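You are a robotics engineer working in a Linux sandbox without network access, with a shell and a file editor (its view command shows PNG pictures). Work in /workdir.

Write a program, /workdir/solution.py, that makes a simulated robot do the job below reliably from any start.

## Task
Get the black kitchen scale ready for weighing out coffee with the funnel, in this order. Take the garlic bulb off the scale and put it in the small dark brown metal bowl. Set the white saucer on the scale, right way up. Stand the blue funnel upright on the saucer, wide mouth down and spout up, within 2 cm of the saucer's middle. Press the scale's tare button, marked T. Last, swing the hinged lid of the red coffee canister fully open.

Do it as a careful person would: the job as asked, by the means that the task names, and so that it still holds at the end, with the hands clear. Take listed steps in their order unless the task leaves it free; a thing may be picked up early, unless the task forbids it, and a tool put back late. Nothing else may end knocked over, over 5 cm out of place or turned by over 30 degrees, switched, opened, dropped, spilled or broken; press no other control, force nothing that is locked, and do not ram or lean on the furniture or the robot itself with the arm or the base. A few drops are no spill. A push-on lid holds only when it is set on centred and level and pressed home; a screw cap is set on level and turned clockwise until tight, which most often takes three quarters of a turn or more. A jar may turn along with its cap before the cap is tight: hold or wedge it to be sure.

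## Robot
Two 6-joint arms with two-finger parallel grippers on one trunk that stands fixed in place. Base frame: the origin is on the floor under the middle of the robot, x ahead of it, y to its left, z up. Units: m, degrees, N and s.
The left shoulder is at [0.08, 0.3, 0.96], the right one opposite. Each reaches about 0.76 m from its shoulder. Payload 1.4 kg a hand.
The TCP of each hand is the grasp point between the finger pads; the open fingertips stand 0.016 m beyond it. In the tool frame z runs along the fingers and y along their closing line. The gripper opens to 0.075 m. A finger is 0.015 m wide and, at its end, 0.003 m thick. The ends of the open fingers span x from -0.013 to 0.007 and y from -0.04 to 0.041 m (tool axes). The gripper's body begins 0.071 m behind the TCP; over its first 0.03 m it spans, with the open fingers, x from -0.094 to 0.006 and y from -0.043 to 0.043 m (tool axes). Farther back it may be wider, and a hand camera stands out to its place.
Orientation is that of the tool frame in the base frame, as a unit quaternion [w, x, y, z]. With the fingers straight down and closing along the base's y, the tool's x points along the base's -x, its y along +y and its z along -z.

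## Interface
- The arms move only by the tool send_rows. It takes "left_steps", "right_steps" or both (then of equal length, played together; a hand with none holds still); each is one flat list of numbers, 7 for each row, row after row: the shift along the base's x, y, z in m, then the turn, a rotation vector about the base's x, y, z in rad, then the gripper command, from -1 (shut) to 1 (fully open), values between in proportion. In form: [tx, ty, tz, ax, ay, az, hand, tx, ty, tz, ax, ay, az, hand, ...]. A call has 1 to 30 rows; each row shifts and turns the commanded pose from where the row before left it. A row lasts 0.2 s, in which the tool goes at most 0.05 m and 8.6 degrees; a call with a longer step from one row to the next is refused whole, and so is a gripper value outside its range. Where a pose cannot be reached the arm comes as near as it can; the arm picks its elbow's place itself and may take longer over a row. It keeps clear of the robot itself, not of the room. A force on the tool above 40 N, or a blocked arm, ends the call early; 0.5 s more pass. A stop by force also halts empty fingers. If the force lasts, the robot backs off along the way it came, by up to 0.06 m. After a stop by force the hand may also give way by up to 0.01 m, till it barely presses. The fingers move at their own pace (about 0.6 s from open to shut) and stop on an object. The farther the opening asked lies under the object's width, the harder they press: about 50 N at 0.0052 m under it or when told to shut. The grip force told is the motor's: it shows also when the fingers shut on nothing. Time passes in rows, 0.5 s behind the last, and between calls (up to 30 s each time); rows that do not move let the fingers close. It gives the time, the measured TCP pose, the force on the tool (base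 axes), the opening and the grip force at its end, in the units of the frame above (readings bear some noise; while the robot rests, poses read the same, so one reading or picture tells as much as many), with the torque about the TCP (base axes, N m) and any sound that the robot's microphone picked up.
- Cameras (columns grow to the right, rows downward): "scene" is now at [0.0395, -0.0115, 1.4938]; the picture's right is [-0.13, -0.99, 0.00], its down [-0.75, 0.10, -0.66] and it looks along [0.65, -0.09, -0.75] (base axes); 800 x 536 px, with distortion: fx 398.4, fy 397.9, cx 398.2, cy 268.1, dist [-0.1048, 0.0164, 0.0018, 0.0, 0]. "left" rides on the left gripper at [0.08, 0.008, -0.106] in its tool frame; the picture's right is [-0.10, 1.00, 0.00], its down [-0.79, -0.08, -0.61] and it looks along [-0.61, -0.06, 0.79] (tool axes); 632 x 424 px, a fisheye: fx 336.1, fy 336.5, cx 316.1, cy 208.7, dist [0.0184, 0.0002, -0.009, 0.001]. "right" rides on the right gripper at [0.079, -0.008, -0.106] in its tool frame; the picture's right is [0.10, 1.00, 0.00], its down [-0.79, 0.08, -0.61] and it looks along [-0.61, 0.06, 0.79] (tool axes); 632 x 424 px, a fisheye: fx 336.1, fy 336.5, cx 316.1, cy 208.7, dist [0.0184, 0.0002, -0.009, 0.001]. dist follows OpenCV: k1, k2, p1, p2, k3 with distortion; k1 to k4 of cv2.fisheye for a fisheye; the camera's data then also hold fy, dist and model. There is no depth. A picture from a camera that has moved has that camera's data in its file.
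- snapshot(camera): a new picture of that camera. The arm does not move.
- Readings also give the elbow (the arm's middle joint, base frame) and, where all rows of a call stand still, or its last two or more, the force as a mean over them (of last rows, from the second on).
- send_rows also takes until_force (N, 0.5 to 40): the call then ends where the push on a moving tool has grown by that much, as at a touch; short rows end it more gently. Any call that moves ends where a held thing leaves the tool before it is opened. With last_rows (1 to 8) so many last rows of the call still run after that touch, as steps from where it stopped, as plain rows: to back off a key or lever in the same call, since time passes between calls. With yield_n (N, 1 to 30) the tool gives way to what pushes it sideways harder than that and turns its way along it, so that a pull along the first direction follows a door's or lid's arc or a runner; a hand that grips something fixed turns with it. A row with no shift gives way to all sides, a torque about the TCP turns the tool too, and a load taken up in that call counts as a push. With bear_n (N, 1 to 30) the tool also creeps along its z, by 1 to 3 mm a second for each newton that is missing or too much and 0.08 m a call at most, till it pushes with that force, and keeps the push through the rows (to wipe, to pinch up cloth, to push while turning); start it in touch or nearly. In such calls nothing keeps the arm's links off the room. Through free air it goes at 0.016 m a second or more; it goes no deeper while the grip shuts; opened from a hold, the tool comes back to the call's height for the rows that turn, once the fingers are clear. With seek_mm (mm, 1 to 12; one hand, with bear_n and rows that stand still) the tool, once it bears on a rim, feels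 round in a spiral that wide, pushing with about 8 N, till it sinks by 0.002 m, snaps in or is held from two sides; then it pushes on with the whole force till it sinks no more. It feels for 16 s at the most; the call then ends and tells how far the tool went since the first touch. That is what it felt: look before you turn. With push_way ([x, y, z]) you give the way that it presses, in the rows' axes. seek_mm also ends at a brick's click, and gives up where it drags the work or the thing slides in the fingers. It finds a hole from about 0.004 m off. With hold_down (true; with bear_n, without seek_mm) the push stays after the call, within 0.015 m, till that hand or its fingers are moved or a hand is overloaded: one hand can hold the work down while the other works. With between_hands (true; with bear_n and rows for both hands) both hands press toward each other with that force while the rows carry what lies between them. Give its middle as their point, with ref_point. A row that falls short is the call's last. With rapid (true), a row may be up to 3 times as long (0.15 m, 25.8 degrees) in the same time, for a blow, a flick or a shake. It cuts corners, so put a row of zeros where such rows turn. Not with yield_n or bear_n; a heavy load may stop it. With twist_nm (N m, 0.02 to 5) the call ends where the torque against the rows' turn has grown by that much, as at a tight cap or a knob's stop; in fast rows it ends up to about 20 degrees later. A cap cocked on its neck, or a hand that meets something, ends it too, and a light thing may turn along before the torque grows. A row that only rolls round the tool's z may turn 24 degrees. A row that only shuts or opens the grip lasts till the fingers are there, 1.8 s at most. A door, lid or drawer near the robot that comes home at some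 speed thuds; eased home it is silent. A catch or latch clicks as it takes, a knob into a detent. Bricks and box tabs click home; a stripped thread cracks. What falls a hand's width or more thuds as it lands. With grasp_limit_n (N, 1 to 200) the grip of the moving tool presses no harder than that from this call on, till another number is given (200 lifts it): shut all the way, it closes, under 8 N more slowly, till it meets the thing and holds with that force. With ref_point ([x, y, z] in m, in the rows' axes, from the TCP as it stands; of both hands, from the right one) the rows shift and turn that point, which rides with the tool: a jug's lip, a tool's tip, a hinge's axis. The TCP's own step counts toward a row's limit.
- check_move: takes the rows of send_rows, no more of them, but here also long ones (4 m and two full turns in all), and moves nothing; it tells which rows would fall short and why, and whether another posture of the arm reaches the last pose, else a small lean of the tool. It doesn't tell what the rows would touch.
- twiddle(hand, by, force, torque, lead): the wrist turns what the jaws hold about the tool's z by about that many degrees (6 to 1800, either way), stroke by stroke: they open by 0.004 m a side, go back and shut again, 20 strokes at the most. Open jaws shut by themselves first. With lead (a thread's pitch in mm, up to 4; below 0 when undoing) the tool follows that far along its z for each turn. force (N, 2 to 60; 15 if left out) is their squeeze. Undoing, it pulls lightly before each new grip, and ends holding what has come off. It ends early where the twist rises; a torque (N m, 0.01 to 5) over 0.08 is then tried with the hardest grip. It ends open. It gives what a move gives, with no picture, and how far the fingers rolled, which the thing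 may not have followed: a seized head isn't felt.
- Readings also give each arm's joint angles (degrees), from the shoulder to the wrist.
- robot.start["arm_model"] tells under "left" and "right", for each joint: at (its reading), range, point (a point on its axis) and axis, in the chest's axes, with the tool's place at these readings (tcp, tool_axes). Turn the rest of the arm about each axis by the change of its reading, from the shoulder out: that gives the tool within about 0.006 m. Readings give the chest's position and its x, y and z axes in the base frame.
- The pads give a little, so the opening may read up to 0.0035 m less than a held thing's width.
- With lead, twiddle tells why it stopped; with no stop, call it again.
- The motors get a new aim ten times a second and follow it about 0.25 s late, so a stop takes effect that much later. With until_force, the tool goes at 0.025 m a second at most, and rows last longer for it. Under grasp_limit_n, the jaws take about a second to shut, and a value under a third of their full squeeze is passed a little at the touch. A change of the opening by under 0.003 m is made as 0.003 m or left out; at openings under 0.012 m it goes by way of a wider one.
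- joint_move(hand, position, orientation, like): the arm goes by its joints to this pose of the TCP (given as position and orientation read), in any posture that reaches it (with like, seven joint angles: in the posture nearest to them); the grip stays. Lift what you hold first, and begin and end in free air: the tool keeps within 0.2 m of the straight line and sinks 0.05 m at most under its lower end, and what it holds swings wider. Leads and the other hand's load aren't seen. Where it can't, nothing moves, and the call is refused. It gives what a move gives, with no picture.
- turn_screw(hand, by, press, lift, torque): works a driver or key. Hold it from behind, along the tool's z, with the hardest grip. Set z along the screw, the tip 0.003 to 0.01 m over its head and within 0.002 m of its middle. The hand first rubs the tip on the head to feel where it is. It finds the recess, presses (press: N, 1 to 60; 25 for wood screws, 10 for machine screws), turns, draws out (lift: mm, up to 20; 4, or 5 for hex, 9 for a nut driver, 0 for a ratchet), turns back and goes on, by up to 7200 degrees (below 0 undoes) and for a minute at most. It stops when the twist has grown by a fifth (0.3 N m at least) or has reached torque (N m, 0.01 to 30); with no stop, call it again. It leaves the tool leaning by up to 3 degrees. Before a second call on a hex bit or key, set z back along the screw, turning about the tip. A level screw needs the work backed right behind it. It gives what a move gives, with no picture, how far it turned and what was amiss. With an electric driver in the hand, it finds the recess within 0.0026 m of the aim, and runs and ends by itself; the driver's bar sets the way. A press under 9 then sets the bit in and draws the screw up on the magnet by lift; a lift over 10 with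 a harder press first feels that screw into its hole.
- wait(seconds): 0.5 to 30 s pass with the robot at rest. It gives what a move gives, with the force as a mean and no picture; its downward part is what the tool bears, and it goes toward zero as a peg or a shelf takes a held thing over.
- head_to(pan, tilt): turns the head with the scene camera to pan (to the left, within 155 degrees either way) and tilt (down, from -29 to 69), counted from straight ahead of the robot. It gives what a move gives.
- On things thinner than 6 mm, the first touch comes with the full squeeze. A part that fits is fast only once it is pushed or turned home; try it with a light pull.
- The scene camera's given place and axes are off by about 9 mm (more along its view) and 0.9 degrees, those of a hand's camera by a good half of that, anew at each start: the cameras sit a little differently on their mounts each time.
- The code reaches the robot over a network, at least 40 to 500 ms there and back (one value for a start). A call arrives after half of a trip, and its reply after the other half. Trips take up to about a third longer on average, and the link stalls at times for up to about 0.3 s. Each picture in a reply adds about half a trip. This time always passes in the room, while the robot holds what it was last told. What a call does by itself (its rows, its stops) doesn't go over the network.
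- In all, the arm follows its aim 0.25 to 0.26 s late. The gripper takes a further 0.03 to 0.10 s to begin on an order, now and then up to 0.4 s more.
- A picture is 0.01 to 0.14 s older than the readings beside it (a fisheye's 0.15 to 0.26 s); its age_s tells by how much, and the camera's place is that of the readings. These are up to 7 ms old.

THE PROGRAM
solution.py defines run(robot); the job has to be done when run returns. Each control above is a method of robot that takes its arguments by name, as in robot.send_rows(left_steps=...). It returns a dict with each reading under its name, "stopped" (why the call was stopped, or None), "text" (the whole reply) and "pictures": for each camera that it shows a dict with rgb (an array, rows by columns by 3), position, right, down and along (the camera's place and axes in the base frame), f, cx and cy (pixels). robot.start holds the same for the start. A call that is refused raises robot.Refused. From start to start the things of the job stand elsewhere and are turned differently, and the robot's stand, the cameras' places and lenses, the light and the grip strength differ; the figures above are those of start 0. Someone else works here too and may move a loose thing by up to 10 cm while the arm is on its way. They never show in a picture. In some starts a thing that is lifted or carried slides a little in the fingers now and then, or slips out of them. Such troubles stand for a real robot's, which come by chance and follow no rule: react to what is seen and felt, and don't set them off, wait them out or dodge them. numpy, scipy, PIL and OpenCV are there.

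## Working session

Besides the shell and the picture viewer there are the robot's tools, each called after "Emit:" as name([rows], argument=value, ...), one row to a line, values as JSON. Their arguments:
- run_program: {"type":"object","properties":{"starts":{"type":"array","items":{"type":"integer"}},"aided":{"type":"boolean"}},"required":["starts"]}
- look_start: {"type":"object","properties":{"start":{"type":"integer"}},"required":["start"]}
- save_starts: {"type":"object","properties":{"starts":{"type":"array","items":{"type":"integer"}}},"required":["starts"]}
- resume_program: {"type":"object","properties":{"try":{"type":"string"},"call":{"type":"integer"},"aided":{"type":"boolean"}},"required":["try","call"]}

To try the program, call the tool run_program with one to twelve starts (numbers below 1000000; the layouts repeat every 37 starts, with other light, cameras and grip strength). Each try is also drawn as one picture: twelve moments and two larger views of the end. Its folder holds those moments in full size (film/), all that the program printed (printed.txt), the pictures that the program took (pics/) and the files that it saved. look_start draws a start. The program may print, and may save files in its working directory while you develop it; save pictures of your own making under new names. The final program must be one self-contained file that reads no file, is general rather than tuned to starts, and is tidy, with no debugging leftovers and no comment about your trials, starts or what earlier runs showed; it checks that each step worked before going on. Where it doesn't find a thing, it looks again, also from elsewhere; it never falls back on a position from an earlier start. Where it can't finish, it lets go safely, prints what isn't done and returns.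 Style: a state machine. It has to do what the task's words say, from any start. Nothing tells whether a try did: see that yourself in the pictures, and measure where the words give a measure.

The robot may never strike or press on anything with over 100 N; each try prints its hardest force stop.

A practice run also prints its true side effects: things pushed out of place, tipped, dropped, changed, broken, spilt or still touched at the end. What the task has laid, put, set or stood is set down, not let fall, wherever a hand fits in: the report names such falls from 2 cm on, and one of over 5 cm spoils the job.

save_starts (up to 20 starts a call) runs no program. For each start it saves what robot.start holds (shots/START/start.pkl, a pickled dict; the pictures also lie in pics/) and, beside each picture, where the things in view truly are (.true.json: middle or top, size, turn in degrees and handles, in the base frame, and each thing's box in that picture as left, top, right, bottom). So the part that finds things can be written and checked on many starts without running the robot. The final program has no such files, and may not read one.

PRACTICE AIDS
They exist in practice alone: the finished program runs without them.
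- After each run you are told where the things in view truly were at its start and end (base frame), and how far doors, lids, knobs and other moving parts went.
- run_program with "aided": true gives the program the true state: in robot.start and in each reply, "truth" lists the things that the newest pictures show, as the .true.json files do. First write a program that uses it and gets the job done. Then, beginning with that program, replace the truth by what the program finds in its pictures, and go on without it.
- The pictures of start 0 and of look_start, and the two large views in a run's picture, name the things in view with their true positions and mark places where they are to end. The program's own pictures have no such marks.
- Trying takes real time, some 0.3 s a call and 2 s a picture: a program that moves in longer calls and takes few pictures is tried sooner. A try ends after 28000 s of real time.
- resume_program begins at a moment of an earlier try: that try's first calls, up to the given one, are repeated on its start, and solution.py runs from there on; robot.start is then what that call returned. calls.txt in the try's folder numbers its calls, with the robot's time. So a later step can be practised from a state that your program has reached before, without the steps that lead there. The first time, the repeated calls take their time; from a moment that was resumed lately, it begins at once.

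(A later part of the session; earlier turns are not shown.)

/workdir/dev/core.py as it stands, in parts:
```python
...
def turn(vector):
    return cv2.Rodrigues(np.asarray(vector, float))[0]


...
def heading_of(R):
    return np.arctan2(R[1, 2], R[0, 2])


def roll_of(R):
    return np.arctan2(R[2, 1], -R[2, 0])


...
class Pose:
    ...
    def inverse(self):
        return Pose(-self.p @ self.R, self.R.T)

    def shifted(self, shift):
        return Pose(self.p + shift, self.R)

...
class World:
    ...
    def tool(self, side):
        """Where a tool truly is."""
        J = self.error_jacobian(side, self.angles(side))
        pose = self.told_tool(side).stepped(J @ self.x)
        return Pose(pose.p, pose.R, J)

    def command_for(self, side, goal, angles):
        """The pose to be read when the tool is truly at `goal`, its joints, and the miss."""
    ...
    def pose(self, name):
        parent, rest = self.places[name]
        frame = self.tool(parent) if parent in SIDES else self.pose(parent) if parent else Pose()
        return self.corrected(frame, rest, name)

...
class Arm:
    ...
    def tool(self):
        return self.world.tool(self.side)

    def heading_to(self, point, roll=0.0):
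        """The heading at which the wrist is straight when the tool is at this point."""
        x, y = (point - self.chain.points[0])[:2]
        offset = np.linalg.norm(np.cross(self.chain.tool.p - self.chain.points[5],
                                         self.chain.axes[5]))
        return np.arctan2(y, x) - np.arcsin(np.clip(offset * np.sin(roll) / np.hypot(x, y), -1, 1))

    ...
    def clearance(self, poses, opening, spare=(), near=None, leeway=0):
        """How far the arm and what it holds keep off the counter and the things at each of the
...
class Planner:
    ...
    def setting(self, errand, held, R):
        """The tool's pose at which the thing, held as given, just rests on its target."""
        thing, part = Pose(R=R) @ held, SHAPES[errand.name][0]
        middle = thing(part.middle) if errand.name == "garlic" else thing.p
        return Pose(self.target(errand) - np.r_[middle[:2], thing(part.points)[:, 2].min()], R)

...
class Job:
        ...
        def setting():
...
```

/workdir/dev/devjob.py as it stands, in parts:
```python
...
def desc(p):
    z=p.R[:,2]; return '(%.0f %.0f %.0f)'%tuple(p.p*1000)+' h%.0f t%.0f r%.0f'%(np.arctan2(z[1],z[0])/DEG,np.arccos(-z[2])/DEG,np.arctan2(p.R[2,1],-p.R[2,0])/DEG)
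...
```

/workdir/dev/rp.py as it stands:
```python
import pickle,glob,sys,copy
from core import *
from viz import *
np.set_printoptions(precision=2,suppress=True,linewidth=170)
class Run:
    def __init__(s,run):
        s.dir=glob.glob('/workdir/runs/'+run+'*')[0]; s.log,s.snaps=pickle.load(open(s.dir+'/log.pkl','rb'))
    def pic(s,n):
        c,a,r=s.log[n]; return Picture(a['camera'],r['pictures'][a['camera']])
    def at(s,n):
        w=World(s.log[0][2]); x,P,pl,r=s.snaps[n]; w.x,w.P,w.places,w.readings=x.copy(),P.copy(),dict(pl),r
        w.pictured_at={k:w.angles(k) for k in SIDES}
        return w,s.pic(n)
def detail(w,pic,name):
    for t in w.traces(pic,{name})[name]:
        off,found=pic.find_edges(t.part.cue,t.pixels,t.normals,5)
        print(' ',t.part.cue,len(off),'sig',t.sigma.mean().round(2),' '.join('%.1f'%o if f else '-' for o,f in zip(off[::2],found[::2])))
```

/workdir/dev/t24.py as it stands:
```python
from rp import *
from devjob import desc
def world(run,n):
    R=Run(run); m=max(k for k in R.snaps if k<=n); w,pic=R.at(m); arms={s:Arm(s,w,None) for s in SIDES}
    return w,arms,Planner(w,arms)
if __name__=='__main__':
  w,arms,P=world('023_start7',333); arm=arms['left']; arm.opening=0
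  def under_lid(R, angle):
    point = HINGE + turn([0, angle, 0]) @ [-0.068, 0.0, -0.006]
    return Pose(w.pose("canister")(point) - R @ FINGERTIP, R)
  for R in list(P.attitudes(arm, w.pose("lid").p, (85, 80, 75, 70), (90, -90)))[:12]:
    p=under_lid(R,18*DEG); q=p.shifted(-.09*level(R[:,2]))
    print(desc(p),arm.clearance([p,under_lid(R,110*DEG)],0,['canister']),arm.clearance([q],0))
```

```bash
cd /workdir && cat src/p1_geometry.py
```

```text
"""Get a kitchen scale ready for weighing out coffee with a funnel.

Every picture is compared with shape models of the things and of the fingers. One Kalman
filter turns the edges found into the things' poses and into the errors of the arms and
cameras. The arms are steered by these corrected poses, and a state machine takes the steps
in order, checks each in a new picture and repeats what did not hold.
"""
import collections
import contextlib
import functools
import itertools

import cv2
import numpy as np
from scipy.ndimage import map_coordinates
from scipy.spatial import ConvexHull
from scipy.spatial.transform import Rotation

SIDES = ("left", "right")
THINGS = ("canister", "scale", "saucer", "funnel", "bowl", "garlic")
UP = np.array([0.0, 0.0, 1.0])
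DEG = np.pi / 180

# Measures in metres. A thing's own origin is the middle of its foot.
COUNTER = 0.90
WORK_AREA = ((0.25, 0.90), (-0.50, 0.50))
SCALE_SIZE = (0.2205, 0.17, 0.018)
PAN = np.array([0.018, 0.0, 0.018])
DISPLAY = np.array([-0.085, -0.001, 0.018])
DISPLAY_SIZE = (0.025, 0.061)
TARE = np.array([-0.086, -0.055, 0.021])
HINGE = np.array([0.042, 0.0, 0.087])
LID_OPEN = 105 * DEG
LABEL_HALF_WIDTH = 43 * DEG
SAUCER_RADIUS = 0.07
SAUCER_WELL = 0.017
FOOT_RADII = {"scale": 0.08, "canister": 0.04, "funnel": 0.055, "saucer": 0.038, "bowl": 0.025,
              "garlic": 0.008}
YAW_DOUBTS = {"scale": 5, "canister": 12}
FULL_OPENING = 0.075
FINGERTIP = np.array([0.002, 0.0, 0.016])
UPPER_TIP = np.array([-0.0046, 0.0, 0.016])
LOWER_TIP = np.array([0.0067, 0.0, 0.016])


# ---------------------------------------------------------------- geometry

def unit(v):
    return v / (np.linalg.norm(v, axis=-1, keepdims=True) + 1e-12)


def turn(vector):
    return cv2.Rodrigues(np.asarray(vector, float))[0]


def turn_vector(matrix):
    return Rotation.from_matrix(matrix).as_rotvec()


def attitude(heading, tilt, roll=0.0):
    """Tool axes for fingers that lean by `tilt` from straight down toward `heading`."""
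    down = np.diag([-1.0, 1.0, -1.0])
    return turn(heading * UP) @ turn([0, -tilt, 0]) @ down @ turn(roll * UP)


def heading_of(R):
    return np.arctan2(R[1, 2], R[0, 2])


def roll_of(R):
    return np.arctan2(R[2, 1], -R[2, 0])


def level(direction):
    return unit(direction * [1, 1, 0])


def apart(a, b):
    """The distance of two points as seen from above."""
    return np.linalg.norm((a - b)[..., :2], axis=-1)


class Pose:
    """A rigid placement. J, if given, is its shift and turn per unit of the filter's state."""

    def __init__(self, p=(0, 0, 0), R=np.eye(3), J=None):
        self.p, self.R, self.J = np.array(p, float), R, J

    def __call__(self, points):
        return np.asarray(points) @ self.R.T + self.p

    def local(self, points):
        return (np.asarray(points) - self.p) @ self.R

    def __matmul__(self, other):
        p, J = self(other.p), None
        if self.J is not None:
            J = self.J.copy()
            J[:3] += np.cross(J[3:].T, p - self.p).T
        return Pose(p, self.R @ other.R, J)

    def inverse(self):
        return Pose(-self.p @ self.R, self.R.T)

    def shifted(self, shift):
        return Pose(self.p + shift, self.R)

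    def step_to(self, other):
        return np.r_[other.p - self.p, turn_vector(other.R @ self.R.T)]

    def stepped(self, step):
        return Pose(self.p + step[:3], turn(step[3:]) @ self.R)

    def lean(self):
        return np.arccos(np.clip(self.R[2, 2], -1, 1))

    def yaw(self):
        return np.arctan2(self.R[1, 0], self.R[0, 0])


def circle(radius, z, x=0.0, n=48):
    a = np.arange(n) * 2 * np.pi / n
    return np.c_[x + radius * np.cos(a), radius * np.sin(a), np.full(n, z)]


def lathe(*profile, x=0.0):
    return np.vstack([circle(radius, z, x) for radius, z in profile])


def box(xs, ys, zs):
    return np.array(list(itertools.product(xs, ys, zs)), float)


def slab(length, width, corner, zs):
    ring = circle(corner, 0.0, n=24) @ turn(7.5 * DEG * UP).T
    ring[:, :2] += np.sign(ring[:, :2]) * [length / 2 - corner, width / 2 - corner]
    return np.vstack([ring + z * UP for z in zs])


# ---------------------------------------------------------------- shape models

class Solid:
    """A convex part. With a cue, its silhouette is looked for; it always hides and obstructs."""

    def __init__(self, points, cue=None, rough=0.0003, edge_where=None):
        self.points, self.cue, self.rough, self.edge_where = points, cue, rough, edge_where
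        self.hull = ConvexHull(points)
        self.planes = np.unique(self.hull.equations.round(6), axis=0)
        self.middle = points.mean(0)
        self.radius = np.linalg.norm(points - self.middle, axis=1).max()

    def skin(self):
        """Points all over the surface, about a centimetre apart, corners included."""
        corners = self.points[self.hull.simplices]
        edges = [corners + share * (np.roll(corners, 1, 1) - corners)
                 for share in np.linspace(0.1, 0.9, 9)]
        points = np.vstack([self.points, np.reshape(edges, (-1, 3))])
        cells = np.rint(points / [0.01, 0.01, 0.008])
        return points[np.unique(cells, axis=0, return_index=True)[1]]

    def outline(self, eye, step):
        """Silhouette points from `eye`, about `step` radians apart, with tangent and outward."""
        ahead = unit(self.middle - eye)
        side = unit(np.cross(ahead, [0.011, 0.023, 1.0]))
        rays = self.points - eye
        depth = np.maximum(rays @ ahead, 1e-3)
        flat = np.c_[rays @ side, rays @ np.cross(ahead, side)] / depth[:, None]
        loop = cv2.convexHull((1000 * flat).astype(np.float32), returnPoints=False).ravel()
        loop = np.r_[loop, loop[0]]
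        run = np.r_[0, np.cumsum(np.linalg.norm(np.diff(flat[loop], axis=0), axis=1))]
        at = np.arange(0, run[-1], max(step, run[-1] / 90))
        i = np.clip(np.searchsorted(run, at, "right") - 1, 0, len(loop) - 2)
        share = (at - run[i]) / np.maximum(run[i + 1] - run[i], 1e-9)
        chord = self.points[loop[i + 1]] - self.points[loop[i]]
        points = self.points[loop[i]] + chord * share[:, None]
        outward = unit(np.cross(chord, points - eye))
        outward *= np.sign(np.sum(outward * (points - self.middle), 1))[:, None]
        keep = slice(None) if self.edge_where is None else self.edge_where(points)
        return points[keep], unit(chord)[keep], outward[keep]

    def gap(self, points):
        """The least distance of the points from the surface, below zero inside."""
        near = points[np.linalg.norm(points - self.middle, axis=1) < self.radius + 0.07]
        return (near @ self.planes[:, :3].T + self.planes[:, 3]).max(1).min(initial=0.07)

    def entry(self, eye, points, grow):
        """Share of the way from `eye` to each point at which the ray enters; inf if it misses."""
        rate = (points - eye) @ self.planes[:, :3].T
        start = self.planes[:, :3] @ eye + self.planes[:, 3] - grow
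        t = -start / np.where(abs(rate) < 1e-12, 1e-12, rate)
        enter = np.where(rate < 0, t, 0.0).max(1)
        leave = np.where(rate >= 0, t, np.inf).min(1)
        return np.where(enter < leave, enter, np.inf)


class Marking:
    """A line or a border on a surface, seen only from the side that it faces."""

    def __init__(self, points, outward, facing, cue, rough=0.0003, grazing=0.2):
        self.points, self.cue, self.rough, self.grazing = points, cue, rough, grazing
        self.outward = np.broadcast_to(outward, points.shape)
        self.facing = np.broadcast_to(facing, points.shape)

    def outline(self, eye, step):
        keep = np.sum(self.facing * unit(eye - self.points), 1) > self.grazing
        return self.points[keep], np.cross(self.facing, self.outward)[keep], self.outward[keep]


def display_border():
    points, outward = [], []
    for axis, sign in itertools.product((0, 1), (-1, 1)):
        out, along = sign * np.eye(3)[axis], np.eye(3)[1 - axis]
        for share in np.linspace(-0.42, 0.42, 10 - 4 * axis):
            points.append(DISPLAY + out * DISPLAY_SIZE[axis] / 2
                          + along * share * DISPLAY_SIZE[1 - axis])
            outward.append(out)
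    return Marking(np.array(points), np.array(outward), UP, "bright")


def saucer_rings():
    """The saucer's edge and the blue line inside it."""
    radial, slope = circle(1.0, 0.0, n=72), 20 * DEG
    return [Marking(circle(0.0701, 0.021, n=72), radial, UP, "pale", rough=0.001, grazing=0.08),
            Marking(circle(0.0642, 0.0212, n=72), radial * np.cos(slope) + UP * np.sin(slope),
                    UP * np.cos(slope) - radial * np.sin(slope), "line", grazing=0.3)]


def finger(sign):
    """One finger, from the middle of its pad, in the tool's axes."""
    def part(corners, **more):
        return Solid(np.array(corners) * [1, sign, 1], **more)

    tip = [(x, y, 0.016) for x in (0.0067, -0.0046) for y in (0, 0.0029)]
    pad = [(0.0043, 0, 0), (0.0043, 0.0073, 0), (-0.0183, 0, 0)]
    waist = [(0.0085, 0, -0.03), (0.0085, 0.0126, -0.03), (-0.0468, 0.0022, -0.03)]
    root = [(x, y, z) for x in (0.009, -0.094) for y in (0.002, 0.023) for z in (-0.062, -0.07)]
    return [part(tip + pad, cue="dark", edge_where=lambda p: p[:, 2] > 0.0005),
            part(pad + waist, cue="dark", edge_where=lambda p: abs(p[:, 2] + 0.013) < 0.0125),
            part(waist + root + [(-0.05, 0.016, -0.035)])]


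SHAPES = {
    "scale": [Solid(slab(*SCALE_SIZE[:2], 0.022, (0.0135, 0.018)), "dark",
                    edge_where=lambda p: p[:, 2] > 0.0178),
              Solid(slab(0.20, 0.15, 0.02, (0.0, 0.0135))), display_border()],
    "canister": [Solid(lathe((0.0395, 0.0015), (0.0395, 0.085)), "red")],
    "lid": [Solid(lathe((0.0412, -0.002), (0.0412, 0.0068), x=-HINGE[0]), "red"),
            Solid(box((-0.098, -0.08), (-0.012, 0.012), (-0.001, 0.003)))],
    "funnel": [Solid(lathe((0.0555, 0.0), (0.0555, 0.0072), (0.0083, 0.0725)), "blue"),
               Solid(lathe((0.0083, 0.0725), (0.0057, 0.125)), "blue")],
    "saucer": [Solid(lathe((0.038, 0.0), (0.07, 0.019))), *saucer_rings()],
    "bowl": [Solid(lathe((0.0256, 0.0), (0.0419, 0.027), (0.0489, 0.06)), "dark", rough=0.0012,
                   edge_where=lambda p: p[:, 2] > 0.012)],
    "garlic": [Solid(lathe((0.017, 0.0), (0.022, 0.008), (0.018, 0.025), (0.008, 0.033)),
                     "cream", rough=0.003)],
}
WHOLE = {"lid": "canister"}
LEAST_FIT = {"garlic": 0.4}
COLOURS = {
    "scale": lambda red, green, blue: abs(red - blue) < 25,
    "funnel": lambda red, green, blue: blue > 1.25 * red + 4,
    "bowl": lambda red, green, blue: red < 85 and blue < 0.88 * red,
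    "garlic": lambda red, green, blue: red > 80 and 0.75 * red < blue < 0.96 * red,
}
BOWL_MOUTH = Marking(np.vstack([circle(0.005 * k, 0.06, n=6 * k) for k in range(1, 9)]),
                     np.eye(3)[0], UP, "bright", grazing=0.4)
DISPLAY_LINE = Marking(box(np.linspace(-0.003, 0.006, 4), np.linspace(-0.025, 0.025, 21), [0])
                       + DISPLAY, np.eye(3)[0], UP, "bright", grazing=0.4)
LABEL_BAND = Marking(np.vstack([circle(0.04, z, n=180) for z in (0.047, 0.056, 0.065)]),
                     UP, np.tile(circle(1.0, 0.0, n=180), (3, 1)), "bright", grazing=0.3)
FINGERS = {1: finger(1), -1: finger(-1)}
PALM = [Solid(box((-0.094, 0.006), (-0.043, 0.043), (-0.085, -0.071))),
        Solid(lathe((0.033, -0.19), (0.033, -0.085), x=-0.044))]
CAMERA_CASE = [Solid(box((-0.013, 0.013), (-0.013, 0.013), (-0.027, 0.0)))]
CAMERA_STALK = [Solid(box((-0.01, 0.08), (-0.014, 0.014), (-0.132, -0.112)))]
```

```bash
cd /workdir && cat src/p2_camera.py src/p3_world.py
```

```text
# ---------------------------------------------------------------- pictures

def camera_pose(data):
    u, _, v = np.linalg.svd(np.array([data["right"], data["down"], data["along"]], float).T)
    return Pose(data["position"], u @ v)


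class Picture:
    """One picture with its lens and with the camera's pose as the robot tells it."""

    def __init__(self, camera, data):
        self.camera, self.told = camera, camera_pose(data)
        self.focal = np.array([data["f"], data.get("fy", data["f"])], float)
        self.centre = np.array([data["cx"], data["cy"]], float)
        self.dist = np.array(data.get("dist", np.zeros(5)), float)
        self.fisheye = data.get("model") == "fisheye"
        self.rgb = self.balanced(np.asarray(data["rgb"], np.float32)[..., :3])
        self.size = np.array(self.rgb.shape[1::-1])
        red, green, blue = cv2.split(cv2.GaussianBlur(self.rgb, (0, 0), 0.7))
        self.cues = {"red": 2 * (red - np.maximum(green, blue) - abs(green - blue)),
                     "blue": blue - 1.35 * red, "bright": green, "dark": -red,
                     "line": 2 * red - blue, "pale": blue + np.clip(blue - red, -10, 100),
                     "cream": 0.6 * green + 2 * np.clip(red - blue, -15, 20)}

    @staticmethod
    def balanced(rgb):
        """Take the colour cast out: most of a kitchen is grey."""
        sample = rgb[::4, ::4].reshape(-1, 3)
        high, low = sample.max(1), sample.min(1)
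        grey = sample[(low > 50) & (high < 245) & (high < 1.35 * low)]
        if len(grey) < 200:
            return rgb
        return rgb / np.median(grey / grey.mean(1, keepdims=True), axis=0).astype(np.float32)

    def pixels(self, local):
        """Where points, given in the camera's axes, show."""
        k = self.dist
        if self.fisheye:
            off = np.hypot(local[..., 0], local[..., 1]) + 1e-12
            angle = np.arctan2(off, local[..., 2])
            bent = angle * np.polyval([*k[3::-1], 1], np.minimum(angle, 1.4) ** 2)
            flat = local[..., :2] * (bent / off)[..., None]
        else:
            x, y = np.moveaxis(local[..., :2] / np.maximum(local[..., 2:], 1e-3), -1, 0)
            r2 = np.minimum(x * x + y * y, 2.5)
            gain = np.polyval([k[4], k[1], k[0], 1], r2)
            flat = np.stack([x * gain + 2 * k[2] * x * y + k[3] * (r2 + 2 * x * x),
                             y * gain + 2 * k[3] * x * y + k[2] * (r2 + 2 * y * y)], -1)
        return flat * self.focal + self.centre

    def ray(self, pixel):
        """The direction, in the camera's axes, that shows at a pixel."""
        ray = UP.copy()
        for _ in range(40):
            ray[:2] += (pixel - self.pixels(ray)) / self.focal
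        return unit(ray)

    def inside(self, pixels, margin=3):
        return np.all((pixels > margin) & (pixels < self.size - 1 - margin), -1)

    def sample(self, cue, pixels):
        return map_coordinates(self.cues[cue], [pixels[..., 1], pixels[..., 0]],
                               order=1, mode="nearest")

    def find_edges(self, cue, pixels, normals, reach):
        """How far out along each normal the best edge lies, and whether there is one."""
        steps = np.arange(-reach - 2.5, reach + 2.6, 0.5)
        line = pixels[:, None] + normals[:, None] * steps[:, None]
        side = (normals[:, ::-1] * [-1, 1])[:, None]
        profile = sum(self.sample(cue, line + k * side) for k in (-1, 0, 1)) / 3
        if cue == "line":
            flank = np.minimum(profile[:, :-8], profile[:, 8:])
            score = 2 * (0.5 * flank + 0.25 * (profile[:, :-8] + profile[:, 8:]) - profile[:, 4:-4])
        else:
            score = profile[:, 2:-6] - profile[:, 6:-2]
        steps = steps[4:-4]
        best = np.argmax(score * (1 - 0.4 * (steps / (reach + 0.5)) ** 2), 1)
        found = (best > 0) & (best < len(steps) - 1)
        best = np.clip(best, 1, len(steps) - 2)
        before, peak, after = (score[np.arange(len(best)), best + k] for k in (-1, 0, 1))
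        fine = 0.5 * (before - after) / np.minimum(before - 2 * peak + after, -1e-6)
        return steps[best] + 0.5 * np.clip(fine, -1, 1), found & (peak > 13)

    def colours(self, pixels):
        x, y = np.clip(np.rint(pixels).astype(int), 0, self.size - 1).T
        return self.rgb[y, x]

    def has_colour(self, name, pixels):
        """Whether these pixels, on the whole, have the colour of the named thing."""
        if name not in COLOURS or not len(pixels):
            return True
        return COLOURS[name](*np.median(self.colours(pixels), axis=0))

    def best_shift(self, traces, reach):
        """The shift in the picture at which outlines fit best, and the share that fits there."""
        grid = np.arange(-reach, reach + 1, 2)
        shifts = np.array(list(itertools.product(grid, grid)))

        def shade(cue, pixels):
            at = np.clip(np.rint(pixels).astype(int) + shifts[:, None], 0, self.size - 1)
            return self.cues[cue][at[..., 1], at[..., 0]]

        fits = []
        for trace in traces:
            cue, at, out = trace.part.cue, trace.pixels, trace.normals
            inner, outer = shade(cue, at - 3.5 * out), shade(cue, at + 3.5 * out)
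            if cue == "line":
                line = np.min([shade(cue, at + k * out) for k in (-1, 0, 1)], axis=0)
                fits.append(np.clip((inner - line) / 35, 0, 1)
                            * (abs(shade(cue, at - 7 * out) - inner) < 12))
            else:
                fits.append(np.clip((inner - outer) / 55, -0.5, 1))
        fit = np.hstack(fits).mean(1)
        return shifts[np.argmax(fit)], fit.max()


class Trace:
    """The part of one outline that a picture should show."""

    def __init__(self, name, part, pose, picture, camera, blockers):
        self.name, self.part = name, part
        eye = pose.local(camera.p)
        local, tangent, outward = part.outline(eye, 3 / picture.focal[0])
        points = pose(local)
        keep = picture.inside(picture.pixels(camera.local(points)))
        for owner, solid, place in blockers:
            if solid is part or not keep.any():
                continue
            own = owner == name
            entry = solid.entry(place.local(camera.p), place.local(points[keep]),
                                0.0004 if own else 0.002)
            if own and solid.cue == part.cue:
                keep[keep] = np.isinf(entry)
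            elif not own:
                keep[keep] = entry > 1 - 0.012 / np.linalg.norm(points[keep] - camera.p, axis=1)
        self.local, points = local[keep], points[keep]
        self.pixels = picture.pixels(camera.local(points))
        slopes = np.stack([picture.pixels(camera.local(points + 1e-5 * axis)) - self.pixels
                           for axis in np.eye(3)], -1) / 1e-5
        along = np.einsum("nij,nj->ni", slopes, tangent[keep] @ pose.R.T)
        out = np.einsum("nij,nj->ni", slopes, outward[keep] @ pose.R.T)
        self.normals = unit(along[:, ::-1] * [-1, 1])
        self.normals *= np.sign(np.sum(self.normals * out, 1))[:, None]
        push = np.einsum("ni,nij->nj", self.normals, slopes)
        self.sigma = np.hypot(0.4, part.rough * np.linalg.norm(push, axis=1))
        self.rows = sum(sign * np.c_[push, np.cross(points - frame.p, push)] @ frame.J
                        for sign, frame in ((1, pose), (-1, camera)))

    def doubt(self, covariance):
        """How far, in pixels, the outline may lie from where it is expected."""
        return np.sqrt(np.sum((self.rows @ covariance) * self.rows, 1).max())


def traces_of(name, parts, pose, picture, camera, blockers):
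    traces = [Trace(name, part, pose, picture, camera, blockers) for part in parts if part.cue]
    return [trace for trace in traces if len(trace.pixels) > 1 and trace.sigma.mean() < 6]


def blockers_among(bodies):
    return [(WHOLE.get(name, name), part, pose) for name, parts, pose in bodies
            for part in parts if isinstance(part, Solid)]


# ---------------------------------------------------------------- arms

class Chain:
    """An arm's joints, from the robot's own model."""

    MOVING = [0, 1, 3, 4, 5, 6]

    def __init__(self, start, side):
        model = start["arm_model"][side]
        chest = Pose(start["chest position"], np.array(start["chest axes"], float).T)
        self.at = np.array(model["at"])[self.MOVING] * DEG
        self.limits = np.array(model["range"])[self.MOVING] * DEG
        self.points = chest(np.array(model["point"])[self.MOVING])
        self.axes = unit(np.array(model["axis"], float)[self.MOVING] @ chest.R.T)
        self.tool = chest @ Pose(model["tcp"], np.array(model["tool_axes"], float).T)
        knuckle = box(*[(-0.036, 0.036)] * 3)
        self.links = {i: Solid(np.vstack([self.points[i] + knuckle, self.points[i + 1] + knuckle]))
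                      for i in (1, 2, 3)}

    def frames(self, angles):
        """How the link behind each joint has moved from the model's posture."""
        frames = [Pose()]
        for point, axis, change in zip(self.points, self.axes, angles - self.at):
            R = turn(axis * change)
            frames.append(frames[-1] @ Pose(point - R @ point, R))
        return frames[1:]

    def forward(self, angles):
        """The tool's pose, the joints' places, and the tool's twist per turn of each joint."""
        frames = self.frames(angles)
        points = np.array([frame(point) for frame, point in zip(frames, self.points)])
        axes = np.array([frame.R @ axis for frame, axis in zip(frames, self.axes)])
        tool = frames[-1] @ self.tool
        return tool, points, np.vstack([np.cross(axes, tool.p - points).T, axes.T])

    def solve(self, goal, angles):
        """Joint angles for a pose, searched from the given ones, and the distance left."""
        weight = np.array([1, 1, 1, 0.2, 0.2, 0.2])
        low, high = self.limits[:, 0] + 2 * DEG, self.limits[:, 1] - 2 * DEG
        low[2] = STRAIGHTEST_ELBOW
        for _ in range(25):
            tool, _, jacobian = self.forward(angles)
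            miss = tool.step_to(goal) * weight
            if np.linalg.norm(miss) < 3e-4:
                break
            jacobian = jacobian * weight[:, None]
            change = jacobian.T @ np.linalg.solve(jacobian @ jacobian.T + 5e-5 * np.eye(6), miss)
            angles = np.clip(angles + change / max(1, abs(change).max() / 0.4), low, high)
        return angles, np.linalg.norm(miss)

    def error_modes(self, angles):
        """The tool's twist per unit of: joint offsets, sag, foot offset, hand offset, play."""
        tool, points, jacobian = self.forward(angles)
        masses = [(1, 1.4, points[1:3].mean(0)), (2, 1.0, points[2:4].mean(0)),
                  (4, 0.8, points[4]), (5, 0.7, (points[5] + tool.p) / 2)]
        load = [sum(jacobian[3:, j] @ np.cross(at - points[j], -9.8 * mass * UP)
                    for last, mass, at in masses if last >= j) for j in range(6)]
        foot = np.eye(6)
        foot[:3, 3:] = np.cross(np.eye(3), tool.p - points[0]).T
        return np.hstack([jacobian, jacobian * load, foot, np.kron(np.eye(2), tool.R), np.eye(6)])


def spread(shift, degrees):
    return np.r_[np.broadcast_to(shift, 3), np.broadcast_to(degrees, 3) * DEG]


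STRAIGHTEST_ELBOW = 12 * DEG
ARM_SPREAD = np.r_[np.full(6, 2.5 * DEG), np.array([0, 0.15, 0.25, 0.6, 0.6, 0.6]) * DEG,
                   spread(0.012, 0.8), spread(0.002, 0.5)]
PLAY_SPREAD = spread(0.0012, 0.25)


# ---------------------------------------------------------------- what is known

class World:
    """The filter: poses of the things, errors of the arms and of the cameras."""

    def __init__(self, start):
        self.chains = {side: Chain(start, side) for side in SIDES}
        sizes = {name: 6 for name in [*SHAPES, "scene camera"]}
        for side in SIDES:
            sizes.update({side: len(ARM_SPREAD), side + " play": 6, side + " camera": 6})
        ends = np.cumsum(list(sizes.values()))
        self.slots = {name: slice(end - n, end) for (name, n), end in zip(sizes.items(), ends)}
        self.x, self.P = np.zeros(ends[-1]), np.zeros((ends[-1], ends[-1]))
        self.forget("scene camera", spread([0.005, 0.005, 0.012], 0.6))
        for side in SIDES:
            self.forget(side, ARM_SPREAD)
            self.forget(side + " play", PLAY_SPREAD)
            self.forget(side + " camera", spread([0.003, 0.003, 0.007], 0.35))
        self.places = {}
        self.readings = start
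        self.pictured_at = {side: self.angles(side) for side in SIDES}
        self.mounts = {side: self.told_tool(side).inverse() @ camera_pose(start["pictures"][side])
                       for side in SIDES}

    def angles(self, side):
        return np.array(self.readings[side + "_joint angles"])[Chain.MOVING] * DEG

    def opening(self, side):
        return self.readings[side + "_grip_width"]

    def told_tool(self, side):
        w, x, y, z = self.readings[side + "_orientation"]
        return Pose(self.readings[side + "_position"], Rotation.from_quat([x, y, z, w]).as_matrix())

    def error_jacobian(self, side, angles):
        J = np.zeros((6, len(self.x)))
        both = np.r_[self.slots[side], self.slots[side + " play"]]
        J[:, both] = self.chains[side].error_modes(angles)
        return J

    def tool(self, side):
        """Where a tool truly is."""
        J = self.error_jacobian(side, self.angles(side))
        pose = self.told_tool(side).stepped(J @ self.x)
        return Pose(pose.p, pose.R, J)

    def command_for(self, side, goal, angles):
        """The pose to be read when the tool is truly at `goal`, its joints, and the miss."""
        for _ in range(2):
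            told = goal.stepped(-self.error_jacobian(side, angles) @ self.x)
            before = angles
            angles, miss = self.chains[side].solve(told, angles)
            if abs(angles - before).max() < 3 * DEG:
                break
        return told, angles, miss

    def forget(self, slot, sigma):
        s = self.slots[slot]
        self.x[s], self.P[s, :], self.P[:, s] = 0, 0, 0
        self.loosen(slot, sigma)

    def loosen(self, slot, sigma):
        s = self.slots[slot]
        self.P[s, s] += np.diag(np.square(sigma))

    def put(self, name, pose, sigma, parent=None):
        """Take a thing to be at a pose: in the room, in a hand or on another thing."""
        self.places[name] = (parent, pose)
        self.forget(name, sigma)

    def drop(self, name):
        self.places.pop(name, None)

    def corrected(self, parent, rest, slot):
        s = self.slots[slot]
        pose = parent @ rest.stepped(self.x[s])
        pose.J = np.zeros((6, len(self.x))) if pose.J is None else pose.J
        pose.J[:, s] += np.kron(np.eye(2), parent.R)
        return pose

    def pose(self, name):
        parent, rest = self.places[name]
        frame = self.tool(parent) if parent in SIDES else self.pose(parent) if parent else Pose()
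        return self.corrected(frame, rest, name)

    def held_by(self, side):
        return next((name for name, (parent, _) in self.places.items() if parent == side), None)

    def camera(self, picture):
        told, side = picture.told, picture.camera
        if side in SIDES:
            told = self.tool(side) @ (self.told_tool(side).inverse() @ told)
        return self.corrected(told, Pose(), side + " camera")

    def hand(self, side, opening):
        """A hand's bodies: (name, parts, pose in the tool's axes)."""
        camera = self.mounts[side] @ Pose().stepped(self.x[self.slots[side + " camera"]])
        fingers = [(f"{side} finger {sign}", parts, Pose([0, sign * opening / 2, 0]))
                   for sign, parts in FINGERS.items()]
        return fingers + [(side, PALM, Pose()), (side + " camera", CAMERA_STALK, Pose()),
                          (side + " camera", CAMERA_CASE, camera)]

    def bodies(self, picture):
        """All that may show in a picture: (name, parts, pose)."""
        found = [(name, SHAPES[name], self.pose(name)) for name in self.places]
        for side in SIDES:
            tool, chain = self.tool(side), self.chains[side]
            found += [(name, parts, tool @ pose)
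                      for name, parts, pose in self.hand(side, self.opening(side))
                      if name != picture.camera + " camera"]
            if side != picture.camera:
                frames = chain.frames(self.angles(side))
                found += [(side, [link], frames[i]) for i, link in chain.links.items()]
        return found

    def traces(self, picture, names):
        camera, bodies = self.camera(picture), self.bodies(picture)
        blockers = blockers_among(bodies)
        return {name: traces_of(WHOLE.get(name, name), parts, pose, picture, camera, blockers)
                for name, parts, pose in bodies if name in names}

    def trace(self, picture, name, marking):
        return Trace(name, marking, self.pose(name), picture, self.camera(picture),
                     blockers_among(self.bodies(picture)))

    def colours(self, picture, name, marking):
        """The colours at the points of a marking on a thing, or None if some are hidden."""
        pixels = self.trace(picture, name, marking).pixels
        return picture.colours(pixels) if len(pixels) == len(marking.points) else None

    def find_label(self, picture):
        """Refine the round canister's turn by its white label, which lies under the tab."""
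        trace = self.trace(picture, "canister", LABEL_BAND)
        if len(trace.pixels) < 30:
            return
        red, green, _ = picture.colours(trace.pixels).T
        votes = 1.0 * (green > 0.65 * np.maximum(red, np.percentile(red, 70))) - (green < 0.5 * red)
        turns = np.arange(-180, 180, 0.5) * DEG
        bearings = np.arctan2(-trace.local[:, 1], -trace.local[:, 0])
        score = (np.cos(bearings - turns[:, None]) > np.cos(LABEL_HALF_WIDTH)) @ votes
        if score.max() < 45:
            return
        row, s = np.zeros(len(self.x)), self.slots["canister"]
        row[s] = self.pose("canister").J[5, s]
        self.P += np.outer(row, row) * (0.7 * DEG) ** 2
        variance = row @ self.P @ row
        odds = np.exp(0.6 * (score - score.max())) * (np.exp(-turns ** 2 / (2 * variance)) + 1e-5)
        odds[abs(turns - turns[np.argmax(odds)]) > 30 * DEG] = 0
        mean = np.average(turns, weights=odds)
        gain = self.P @ row / variance
        self.x += gain * mean
        self.P += np.outer(gain, gain) * (np.average((turns - mean) ** 2, weights=odds) - variance)

    def fit(self, picture, names, shifts):
        """Refine the state by the edges of the named bodies. Gives, for those in view, the
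        share of their edge points that fit and the number of these points."""
        prior, P = self.x.copy(), self.P
        for round_, shrink in enumerate((1, 0.7, 0.45, 0.3, 0.15, 0.05, 0)):
            info, pull, shares = np.zeros_like(P), np.zeros_like(prior), {}
            for name, traces in self.traces(picture, names).items():
                fitting = []
                for trace in traces:
                    reach = max(min(2.5 * trace.doubt(self.P), 16 if shifts else 24) * shrink,
                                2.5, 2.5 * trace.sigma.mean())
                    shift = shifts.get(name, np.zeros(2)) * (round_ == 0)
                    off, found = picture.find_edges(trace.part.cue, trace.pixels + shift,
                                                    trace.normals, reach)
                    inner = trace.pixels + shift + trace.normals * (off[:, None] - 3.5)
                    found &= picture.has_colour(name, inner[found])
                    weight = found / (1 + (off / np.maximum(1.5 * trace.sigma, reach / 4)) ** 2)
                    weight /= (trace.sigma ** 2 + (reach / 8) ** 2) * max(1, len(off) / 12)
                    off = off + trace.normals @ shift
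                    info += trace.rows.T @ (trace.rows * weight[:, None])
                    pull += trace.rows.T @ (weight * (off + trace.rows @ (self.x - prior)))
                    fitting.extend(found & (abs(off) < np.maximum(1.5, 2.2 * trace.sigma)))
                if len(fitting) >= 10:
                    shares[name] = (np.mean(fitting), len(fitting))
            P = np.linalg.solve(np.eye(len(prior)) + self.P @ info, self.P)
            self.x = prior + P @ pull
        self.P = (P + P.T) / 2
        return shares

    def shifts(self, picture, names):
        """For the bodies whose place in the picture is vague: where they fit, the best first."""
        found = []
        for name, traces in self.traces(picture, names).items():
            doubt = max((trace.doubt(self.P) for trace in traces), default=0)
            if doubt > 6 and sum(len(trace.pixels) for trace in traces) >= 20:
                shift, fit = picture.best_shift(traces, int(min(3 * doubt, 70)))
                found.append((fit, name, shift))
        return {name: shift for fit, name, shift in sorted(found, reverse=True) if fit > 0.45}

    def check(self, picture, names):
        """Fit the bodies together, leaving out one after another those that are not there."""
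        names, shifts = set(names), self.shifts(picture, names)
        before, verdict = (self.x.copy(), self.P), {}
        while names:
            shares = self.fit(picture, names, shifts)
            failed = [name for name in shares if shares[name][0] < LEAST_FIT.get(name, 0.5)]
            if shares and not failed:
                return {**verdict, **dict.fromkeys(shares, True)}
            self.x, self.P = before[0].copy(), before[1]
            if not failed:
                break
            worst = min(failed, key=shares.get)
            names.remove(worst)
            if shares[worst][1] >= 18:
                verdict[worst] = False
        return verdict

    def renew_play(self):
        """The joints' play is a new one once an arm has moved."""
        for side in SIDES:
            angles, s = self.angles(side), self.slots[side + " play"]
            kept = np.exp(-abs(angles - self.pictured_at[side]).max() / (25 * DEG))
            self.pictured_at[side] = angles
            self.x[s] *= kept
            self.P[s, :] *= kept
            self.P[:, s] *= kept
            self.loosen(side + " play", PLAY_SPREAD * np.sqrt(1 - kept ** 2))

    def observe(self, picture, names=None):
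        """Learn from a picture. Tells for each thing if it is there: True, False or None.

        While the camera's pose is vague, the clearest things are tried in turn as a first hold.
        """
        names, side = set(self.places if names is None else names), picture.camera
        self.renew_play()
        if side in SIDES and self.opening(side) > 0.06 and not self.held_by(side):
            self.check(picture, {f"{side} finger {sign}" for sign in FINGERS})
        before, outcomes = (self.x, self.P), []
        for first in [{name} for name in self.shifts(picture, names)][:3] or [set()]:
            self.x, self.P = before[0].copy(), before[1].copy()
            verdict = {**self.check(picture, first), **self.check(picture, names - first)}
            outcomes.append((verdict, self.x, self.P))
            if all(verdict.values()):
                break
        verdict, self.x, self.P = max(outcomes, key=lambda outcome: sum(outcome[0].values()))
        if verdict.get("canister"):
            self.find_label(picture)
        return {name: verdict.get(name) for name in self.places}

    def lid_angle(self):
        return turn_vector(self.pose("canister").R.T @ self.pose("lid").R)[1]

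    def put_lid(self, angle, degrees):
        pose = Pose(HINGE, turn([0, angle, 0]))
        self.put("lid", pose, spread(0, [0, degrees, 0]), "canister")

    def ground(self, name, foot):
        """The heights of what lies under a thing's foot at this place."""
        points = foot + circle(FOOT_RADII[name], 0.0, n=12)
        heights = np.full(len(points), COUNTER)
        if name in ("garlic", "saucer", "funnel") and "scale" in self.places:
            local = self.pose("scale").local(points)
            heights[np.all(2 * abs(local[:, :2]) < SCALE_SIZE[:2], 1)] += PAN[2]
        if name == "funnel" and "saucer" in self.places:
            saucer = self.pose("saucer").p
            heights[apart(points, saucer) < SAUCER_RADIUS] = saucer[2] + SAUCER_WELL
        return heights

    def guesses(self, picture, name, R):
        """The lines of sight to a thing's middle along which its outline fits, best first."""
        camera, parts = self.camera(picture), SHAPES[name]
        still, found = np.zeros((6, len(self.x))), []
        for spot in itertools.product(*(np.arange(a, b + 0.01, 0.08) for a, b in WORK_AREA)):
            pose = Pose([*spot, COUNTER], R, still)
            own = [(name, part, pose) for part in parts if isinstance(part, Solid)]
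            traces = traces_of(name, parts, pose, picture, camera, own)
            middle = camera.local(pose(parts[0].middle))
            if sum(len(t.pixels) for t in traces) < 15 or middle[2] < 0.15:
                continue
            shift, fit = picture.best_shift(traces, int(0.05 * picture.focal[0] / middle[2]))
            found.append((fit, camera.R @ picture.ray(picture.pixels(middle) + shift)))
        found.sort(key=lambda guess: -guess[0])
        return [ray for i, (fit, ray) in enumerate(found) if fit > 0.5 and ray[2] < -0.1
                and all(np.linalg.norm(ray - better) > 0.025 for _, better in found[:i])]

    def search(self, picture, name):
        """Look all over a picture for a thing, and tell whether it was found."""
        eye, middle = self.camera(picture).p, SHAPES[name][0].middle
        former = self.places.get(name), self.x.copy(), self.P.copy()
        for yaw in (0, 16, -16) if name == "scale" else (0,):
            R = turn(yaw * DEG * UP)
            for ray in self.guesses(picture, name, R)[:6]:
                for height in COUNTER + np.array([PAN[2] + SAUCER_WELL, PAN[2], SAUCER_WELL, 0]):
                    foot = eye + ray * (height + middle[2] - eye[2]) / ray[2] - middle
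                    under = self.ground(name, foot)
                    if under.max() > height - 0.003:
                        break
                foot[2] = under.mean()
                flat = np.ptp(under) == 0 and (name != "funnel" or foot[2] < COUNTER + 0.001)
                rise, lean = (0.001, 0.3) if flat else (0.006, 0 if name == "garlic" else 6)
                sigma = spread([0.02, 0.02, rise], [lean, lean, YAW_DOUBTS.get(name, 0)])
                self.put(name, Pose(foot, R), sigma)
                if self.observe(picture, {name})[name]:
                    return True
        self.places[name], self.x, self.P = former
        if former[0] is None:
            del self.places[name]
        return False

    def search_lid(self, picture):
        """Try the lid at all its angles, and tell whether one of them fits."""
        former, fits = (self.places["lid"], self.x.copy(), self.P.copy()), {}
        for angle in np.linspace(0, LID_OPEN, 15):
            self.put_lid(angle, 0)
            traces = self.traces(picture, {"lid"})["lid"]
            if traces:
                fits[angle] = picture.best_shift(traces, 0)[1] * sum(len(t.pixels) for t in traces)
        for angle in sorted(fits, key=fits.get, reverse=True)[:2]:
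            self.put_lid(*((angle, 5) if angle > 10 * DEG else (0.0, 0)))
            if self.observe(picture, {"canister", "lid"})["lid"]:
                return True
        self.places["lid"], self.x, self.P = former
        return False
```

```bash
cd /workdir/dev && cat > t40.py <<'E'
from t24 import *
w,arms,P=world('027_start28',134); arm=arms['right']; e=ERRANDS['funnel'][0]
held=arm.tool.inverse()@w.pose('funnel'); R=arm.tool.R
print('tool',desc(arm.tool),'saucer',w.pose('saucer').p,'can',w.pose('canister').p,'scale',w.pose('scale').p)
target=P.target(e)
righting=np.cross((R@held.R)[:,2],UP)
for share in (1,0):
    S=turn(share*righting)@R
    for sw in SWINGS:
        o=turn((arm.heading_to(target,roll_of(S))+sw-heading_of(S))*UP)@S
        p=P.setting(e,held,o)
        out=[]
        for q in (p,p.shifted(e.hover)):
            x,y=(q.p-arm.chain.points[0])[:2]
            _,a,miss=w.command_for('right',q,np.array([-np.arctan2(y,x),.3,1.9,0,np.pi/2,0]))
            out.append(((a/DEG).round(0),round(miss*1000,1)))
        print(share,round(sw/DEG),desc(p),out,arm.clearance([p,p.shifted(e.hover)],0.027,['funnel']))
E
python3 t40.py; grep -n "the saucer on" -A45 ../runs/027_start28*/debug.txt | tail -32 | cut -c1-150
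```

```text
tool (576 -207 1022) h11 t44 r0 saucer [ 0.6 -0.   0.9] can [0.7 0.2 0.9] scale [ 0.6 -0.   0.9]
1 0 (602 -35 1049) h26 t42 r0 [(array([26., 63., 12., 72., 91.,  2.]), np.float64(8.8)), (array([26., 54., 12., 67., 90.,  2.]), np.float64(22.5))] None
1 10 (602 -34 1049) h36 t42 r0 [(array([24., 63., 12., 73., 83., -6.]), np.float64(11.6)), (array([24., 54., 12., 67., 83., -6.]), np.float64(23.9))] None
1 -10 (603 -36 1049) h16 t42 r0 [(array([27., 61., 12., 70., 98., 11.]), np.float64(15.4)), (array([27., 54., 12., 67., 98., 11.]), np.float64(23.7))] None
1 20 (601 -33 1049) h46 t42 r0 [(array([ 23.,  58.,  12.,  69.,  75., -15.]), np.float64(17.7)), (array([ 23.,  55.,  12.,  68.,  75., -15.]), np.float64(28.0))] None
1 -20 (603 -36 1049) h6 t42 r0 [(array([ 29.,  58.,  12.,  69., 106.,  19.]), np.float64(16.7)), (array([ 29.,  55.,  12.,  68., 106.,  19.]), np.float64(27.5))] None
1 32 (600 -33 1049) h58 t42 r0 [(array([ 21.,  57.,  12.,  70.,  67., -26.]), np.float64(27.7)), (array([ 21.,  55.,  12.,  71.,  67., -25.]), np.float64(36.1))] None
1 -32 (603 -37 1049) h-6 t42 r0 [(array([ 30.,  57.,  12.,  70., 114.,  30.]), np.float64(27.0)), (array([ 30.,  55.,  12.,  71., 114.,  30.]), np.float64(35.5))] None
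1 45 (599 -33 1049) h71 t42 r0 [(array([ 20.,  57.,  12.,  74.,  59., -38.]), np.float64(40.6)), (array([ 20.,  56.,  12.,  75.,  59., -38.]), np.float64(48.8))] None
1 -45 (603 -39 1049) h-19 t42 r0 [(array([ 31.,  57.,  12.,  74., 122.,  43.]), np.float64(39.7)), (array([ 31.,  56.,  12.,  75., 122.,  42.]), np.float64(47.9))] None
1 60 (598 -32 1049) h86 t42 r0 [(array([ 19.,  58.,  12.,  81.,  52., -54.]), np.float64(60.0)), (array([ 19.,  56.,  12.,  81.,  52., -54.]), np.float64(68.0))] None
1 -60 (603 -40 1049) h-34 t42 r0 [(array([ 32.,  58.,  12.,  80., 129.,  59.]), np.float64(58.9)), (array([ 32.,  56.,  12.,  81., 129.,  58.]), np.float64(66.9))] None
1 75 (596 -33 1049) h101 t42 r0 [(array([ 18.,  59.,  12.,  86.,  48., -72.]), np.float64(78.1)), (array([ 18.,  57.,  12.,  86.,  48., -71.]), np.float64(84.7))] None
1 -75 (602 -41 1049) h-49 t42 r0 [(array([ 33.,  59.,  12.,  86., 132.,  76.]), np.float64(77.2)), (array([ 33.,  57.,  12.,  86., 133.,  75.]), np.float64(83.8))] None
0 0 (598 -37 1051) h26 t44 r0 [(array([26., 56., 12., 65., 91.,  2.]), np.float64(7.6)), (array([26., 58., 12., 69., 91.,  2.]), np.float64(12.1))] None
0 10 (598 -37 1051) h36 t44 r0 [(array([24., 55., 14., 64., 82., -6.]), np.float64(0.9)), (array([24., 62., 12., 74., 82., -6.]), np.float64(13.3))] None
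0 -10 (598 -37 1051) h16 t44 r0 [(array([28., 55., 14., 64., 99., 11.]), np.float64(0.7)), (array([27., 62., 12., 74., 99., 10.]), np.float64(11.3))] None
0 20 (598 -37 1051) h46 t44 r0 [(array([ 22.,  59.,  12.,  69.,  74., -15.]), np.float64(6.3)), (array([ 22.,  55.,  12.,  69.,  74., -15.]), np.float64(18.0))] None
0 -20 (598 -37 1051) h6 t44 r0 [(array([ 29.,  59.,  12.,  69., 107.,  19.]), np.float64(5.3)), (array([ 29.,  56.,  12.,  69., 107.,  19.]), np.float64(17.1))] None
0 32 (598 -37 1051) h58 t44 r0 [(array([ 21.,  57.,  12.,  70.,  66., -26.]), np.float64(19.2)), (array([ 21.,  55.,  12.,  70.,  66., -25.]), np.float64(28.6))] None
0 -32 (599 -37 1051) h-6 t44 r0 [(array([ 31.,  58.,  12.,  70., 115.,  30.]), np.float64(17.7)), (array([ 31.,  55.,  12.,  70., 115.,  30.]), np.float64(27.9))] None
0 45 (597 -37 1051) h71 t44 r0 [(array([ 19.,  57.,  12.,  73.,  57., -38.]), np.float64(34.5)), (array([ 19.,  55.,  12.,  74.,  57., -38.]), np.float64(42.8))] None
0 -45 (599 -37 1051) h-19 t44 r0 [(array([ 32.,  57.,  12.,  73., 124.,  43.]), np.float64(33.6)), (array([ 32.,  55.,  12.,  74., 124.,  42.]), np.float64(41.9))] None
0 60 (597 -37 1051) h86 t44 r0 [(array([ 18.,  58.,  12.,  80.,  50., -55.]), np.float64(56.0)), (array([ 18.,  56.,  12.,  81.,  50., -54.]), np.float64(64.0))] None
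0 -60 (599 -37 1051) h-34 t44 r0 [(array([ 34.,  58.,  12.,  80., 131.,  59.]), np.float64(54.9)), (array([ 34.,  56.,  12.,  81., 131.,  58.]), np.float64(62.8))] None
0 75 (597 -37 1051) h101 t44 r0 [(array([ 17.,  59.,  12.,  86.,  46., -72.]), np.float64(76.6)), (array([ 17.,  57.,  12.,  86.,  46., -72.]), np.float64(83.3))] None
0 -75 (599 -37 1051) h-49 t44 r0 [(array([ 34.,  59.,  12.,  86., 135.,  77.]), np.float64(75.8)), (array([ 34.,  57.,  12.,  86., 135.,  76.]), np.float64(82.4))] None
76- #86 look left  can+(-2 1 0)y-0/0 sca+(0 0 0) sau+(-3 6 7)L3/4 fun+(2 0 -0) lid+0/-0 
77- #87 t125 l -> (473 160 953) h-25 t58 r90  err [ -6.   3. -20.] 3.3deg lead [ 9. -5. 20.] w3.6
78- #89 look left  can+(-2 1 0)y-0/0 sca+(0 0 0) sau+(-4 2 9)L6/6 fun+(2 0 -0) lid+0/-0 
79- #90 t130 l -> (551 -2 957) h-36 t58 r84 via1 err [1. 4. 4.] 0.7deg lead [ 8. -9. 16.] w3.6
80- #92 look left  sca+(0 0 0) sau+(-0 3 1) fun+(2 0 -0) 
81- #93 look left  sca+(0 0 0) sau+(0 3 1) fun+(2 0 -0) 
82- #94 t134 l -> (550 -1 947) h-36 t58 r85  err [ 2. -3.  8.] 0.9deg lead [ 6. -6.  9.] w3.6
83- #95 t135 l -> (550 -1 947) h-36 t58 r85  err [ 0. -0. -0.] 0.1deg lead [ 5. -6.  9.] w3.6
84- #97 look left  sau+(1 2 1) fun+(2 0 -0) 
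85- #98 t138 l -> (549 -0 937) h-36 t58 r85  err [-0.  0.  1.] 0.3deg lead [ 6. -6.  8.] w3.6
86- #99 grip 0.0155 0.0 0.0749 0.0
87- #100 t140 l -> (552 -1 945) h-36 t58 r84  err [ 0. -0. -1.] 1.0deg lead [-0.  0.  1.] w30.6
88- #101 t142 l -> (507 32 965) h-36 t59 r85  err [-1.  1. -6.] 0.8deg lead [ 1. -1.  6.] w30.6
89- #103 look left  sca+(0 0 0) sau+(2 2 0) fun+(2 0 -0) 
90- #104 t149 l -> (230 300 1050) h0 t22 r0 via1 err [-1.  2. -1.] 0.4deg lead [ 1. -2.  1.] w30.6
91- #105 grip 0.0749 0.1 0.0749 0.1
92- #108 look scene  can+ sca+ sau+(2 1 -1) fun+(2 0 -0) bow+(2 -3 1) lid+0/-0 
93-== the funnel on the saucer gib True zero False
94- #109 look right  can+ sca+ sau+(2 1 -1) fun+(2 0 -0) bow+(2 -3 1) 
95- #110 t157 r -> (525 -217 1051) h11 t45 r0 via1 err [-4. -2.  0.] 0.5deg lead [4. 2. 0.] w50.0
96- #112 look right  can+ sca+(0 0 0) sau+(2 1 -1) fun+(2 0 -0) lid+0/-0 
97- #113 t160 r -> (543 -214 1033) h11 t45 r0  err [ 0. -0.  1.] 0.5deg lead [ 4.  2. -1.] w50.0
98- #115 look right  can+ sca+(0 0 0) sau+(2 1 -1) fun+(2 0 -0) lid+0/-0 
99- #116 t164 r -> (560 -211 1016) h11 t45 r1  err [-1. -0. -2.] 0.1deg lead [5. 2. 0.] w50.0
100- #117 t165 r -> (560 -211 1016) h11 t45 r1  err [4. 1. 2.] 0.5deg lead [ 1.  1. -2.] w50.0
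101- #118 t166 r -> (560 -211 1016) h11 t45 r1  err [ 1.  0. -2.] 0.3deg lead [0. 1. 0.] w50.0
102- #119 t167 r -> (560 -211 1016) h11 t45 r1  err [ 1.  0. -3.] 0.3deg lead [-0.  1.  3.] w50.0
103- #121 look right  can+ sca+(0 0 0) sau+(2 1 -1) fun+(3 0 -0) lid+0/-0 
104- #122 t170 r -> (577 -208 998) h11 t45 r1  err [-5. -1.  3.] 0.5deg lead [5. 1. 1.] w50.0
105- #123 t171 r -> (577 -208 998) h11 t45 r1  err [2. 0. 2.] 0.8deg lead [ 3.  1. -2.] w50.0
106- #124 t172 r -> (577 -208 998) h11 t45 r1  err [ 1. -0.  2.] 0.5deg lead [ 1.  1. -4.] w50.0
107- #125 t173 r -> (577 -208 998) h11 t45 r1  err [ 0. -0.  1.] 0.2deg lead [ 1.  1. -5.] w50.0
```

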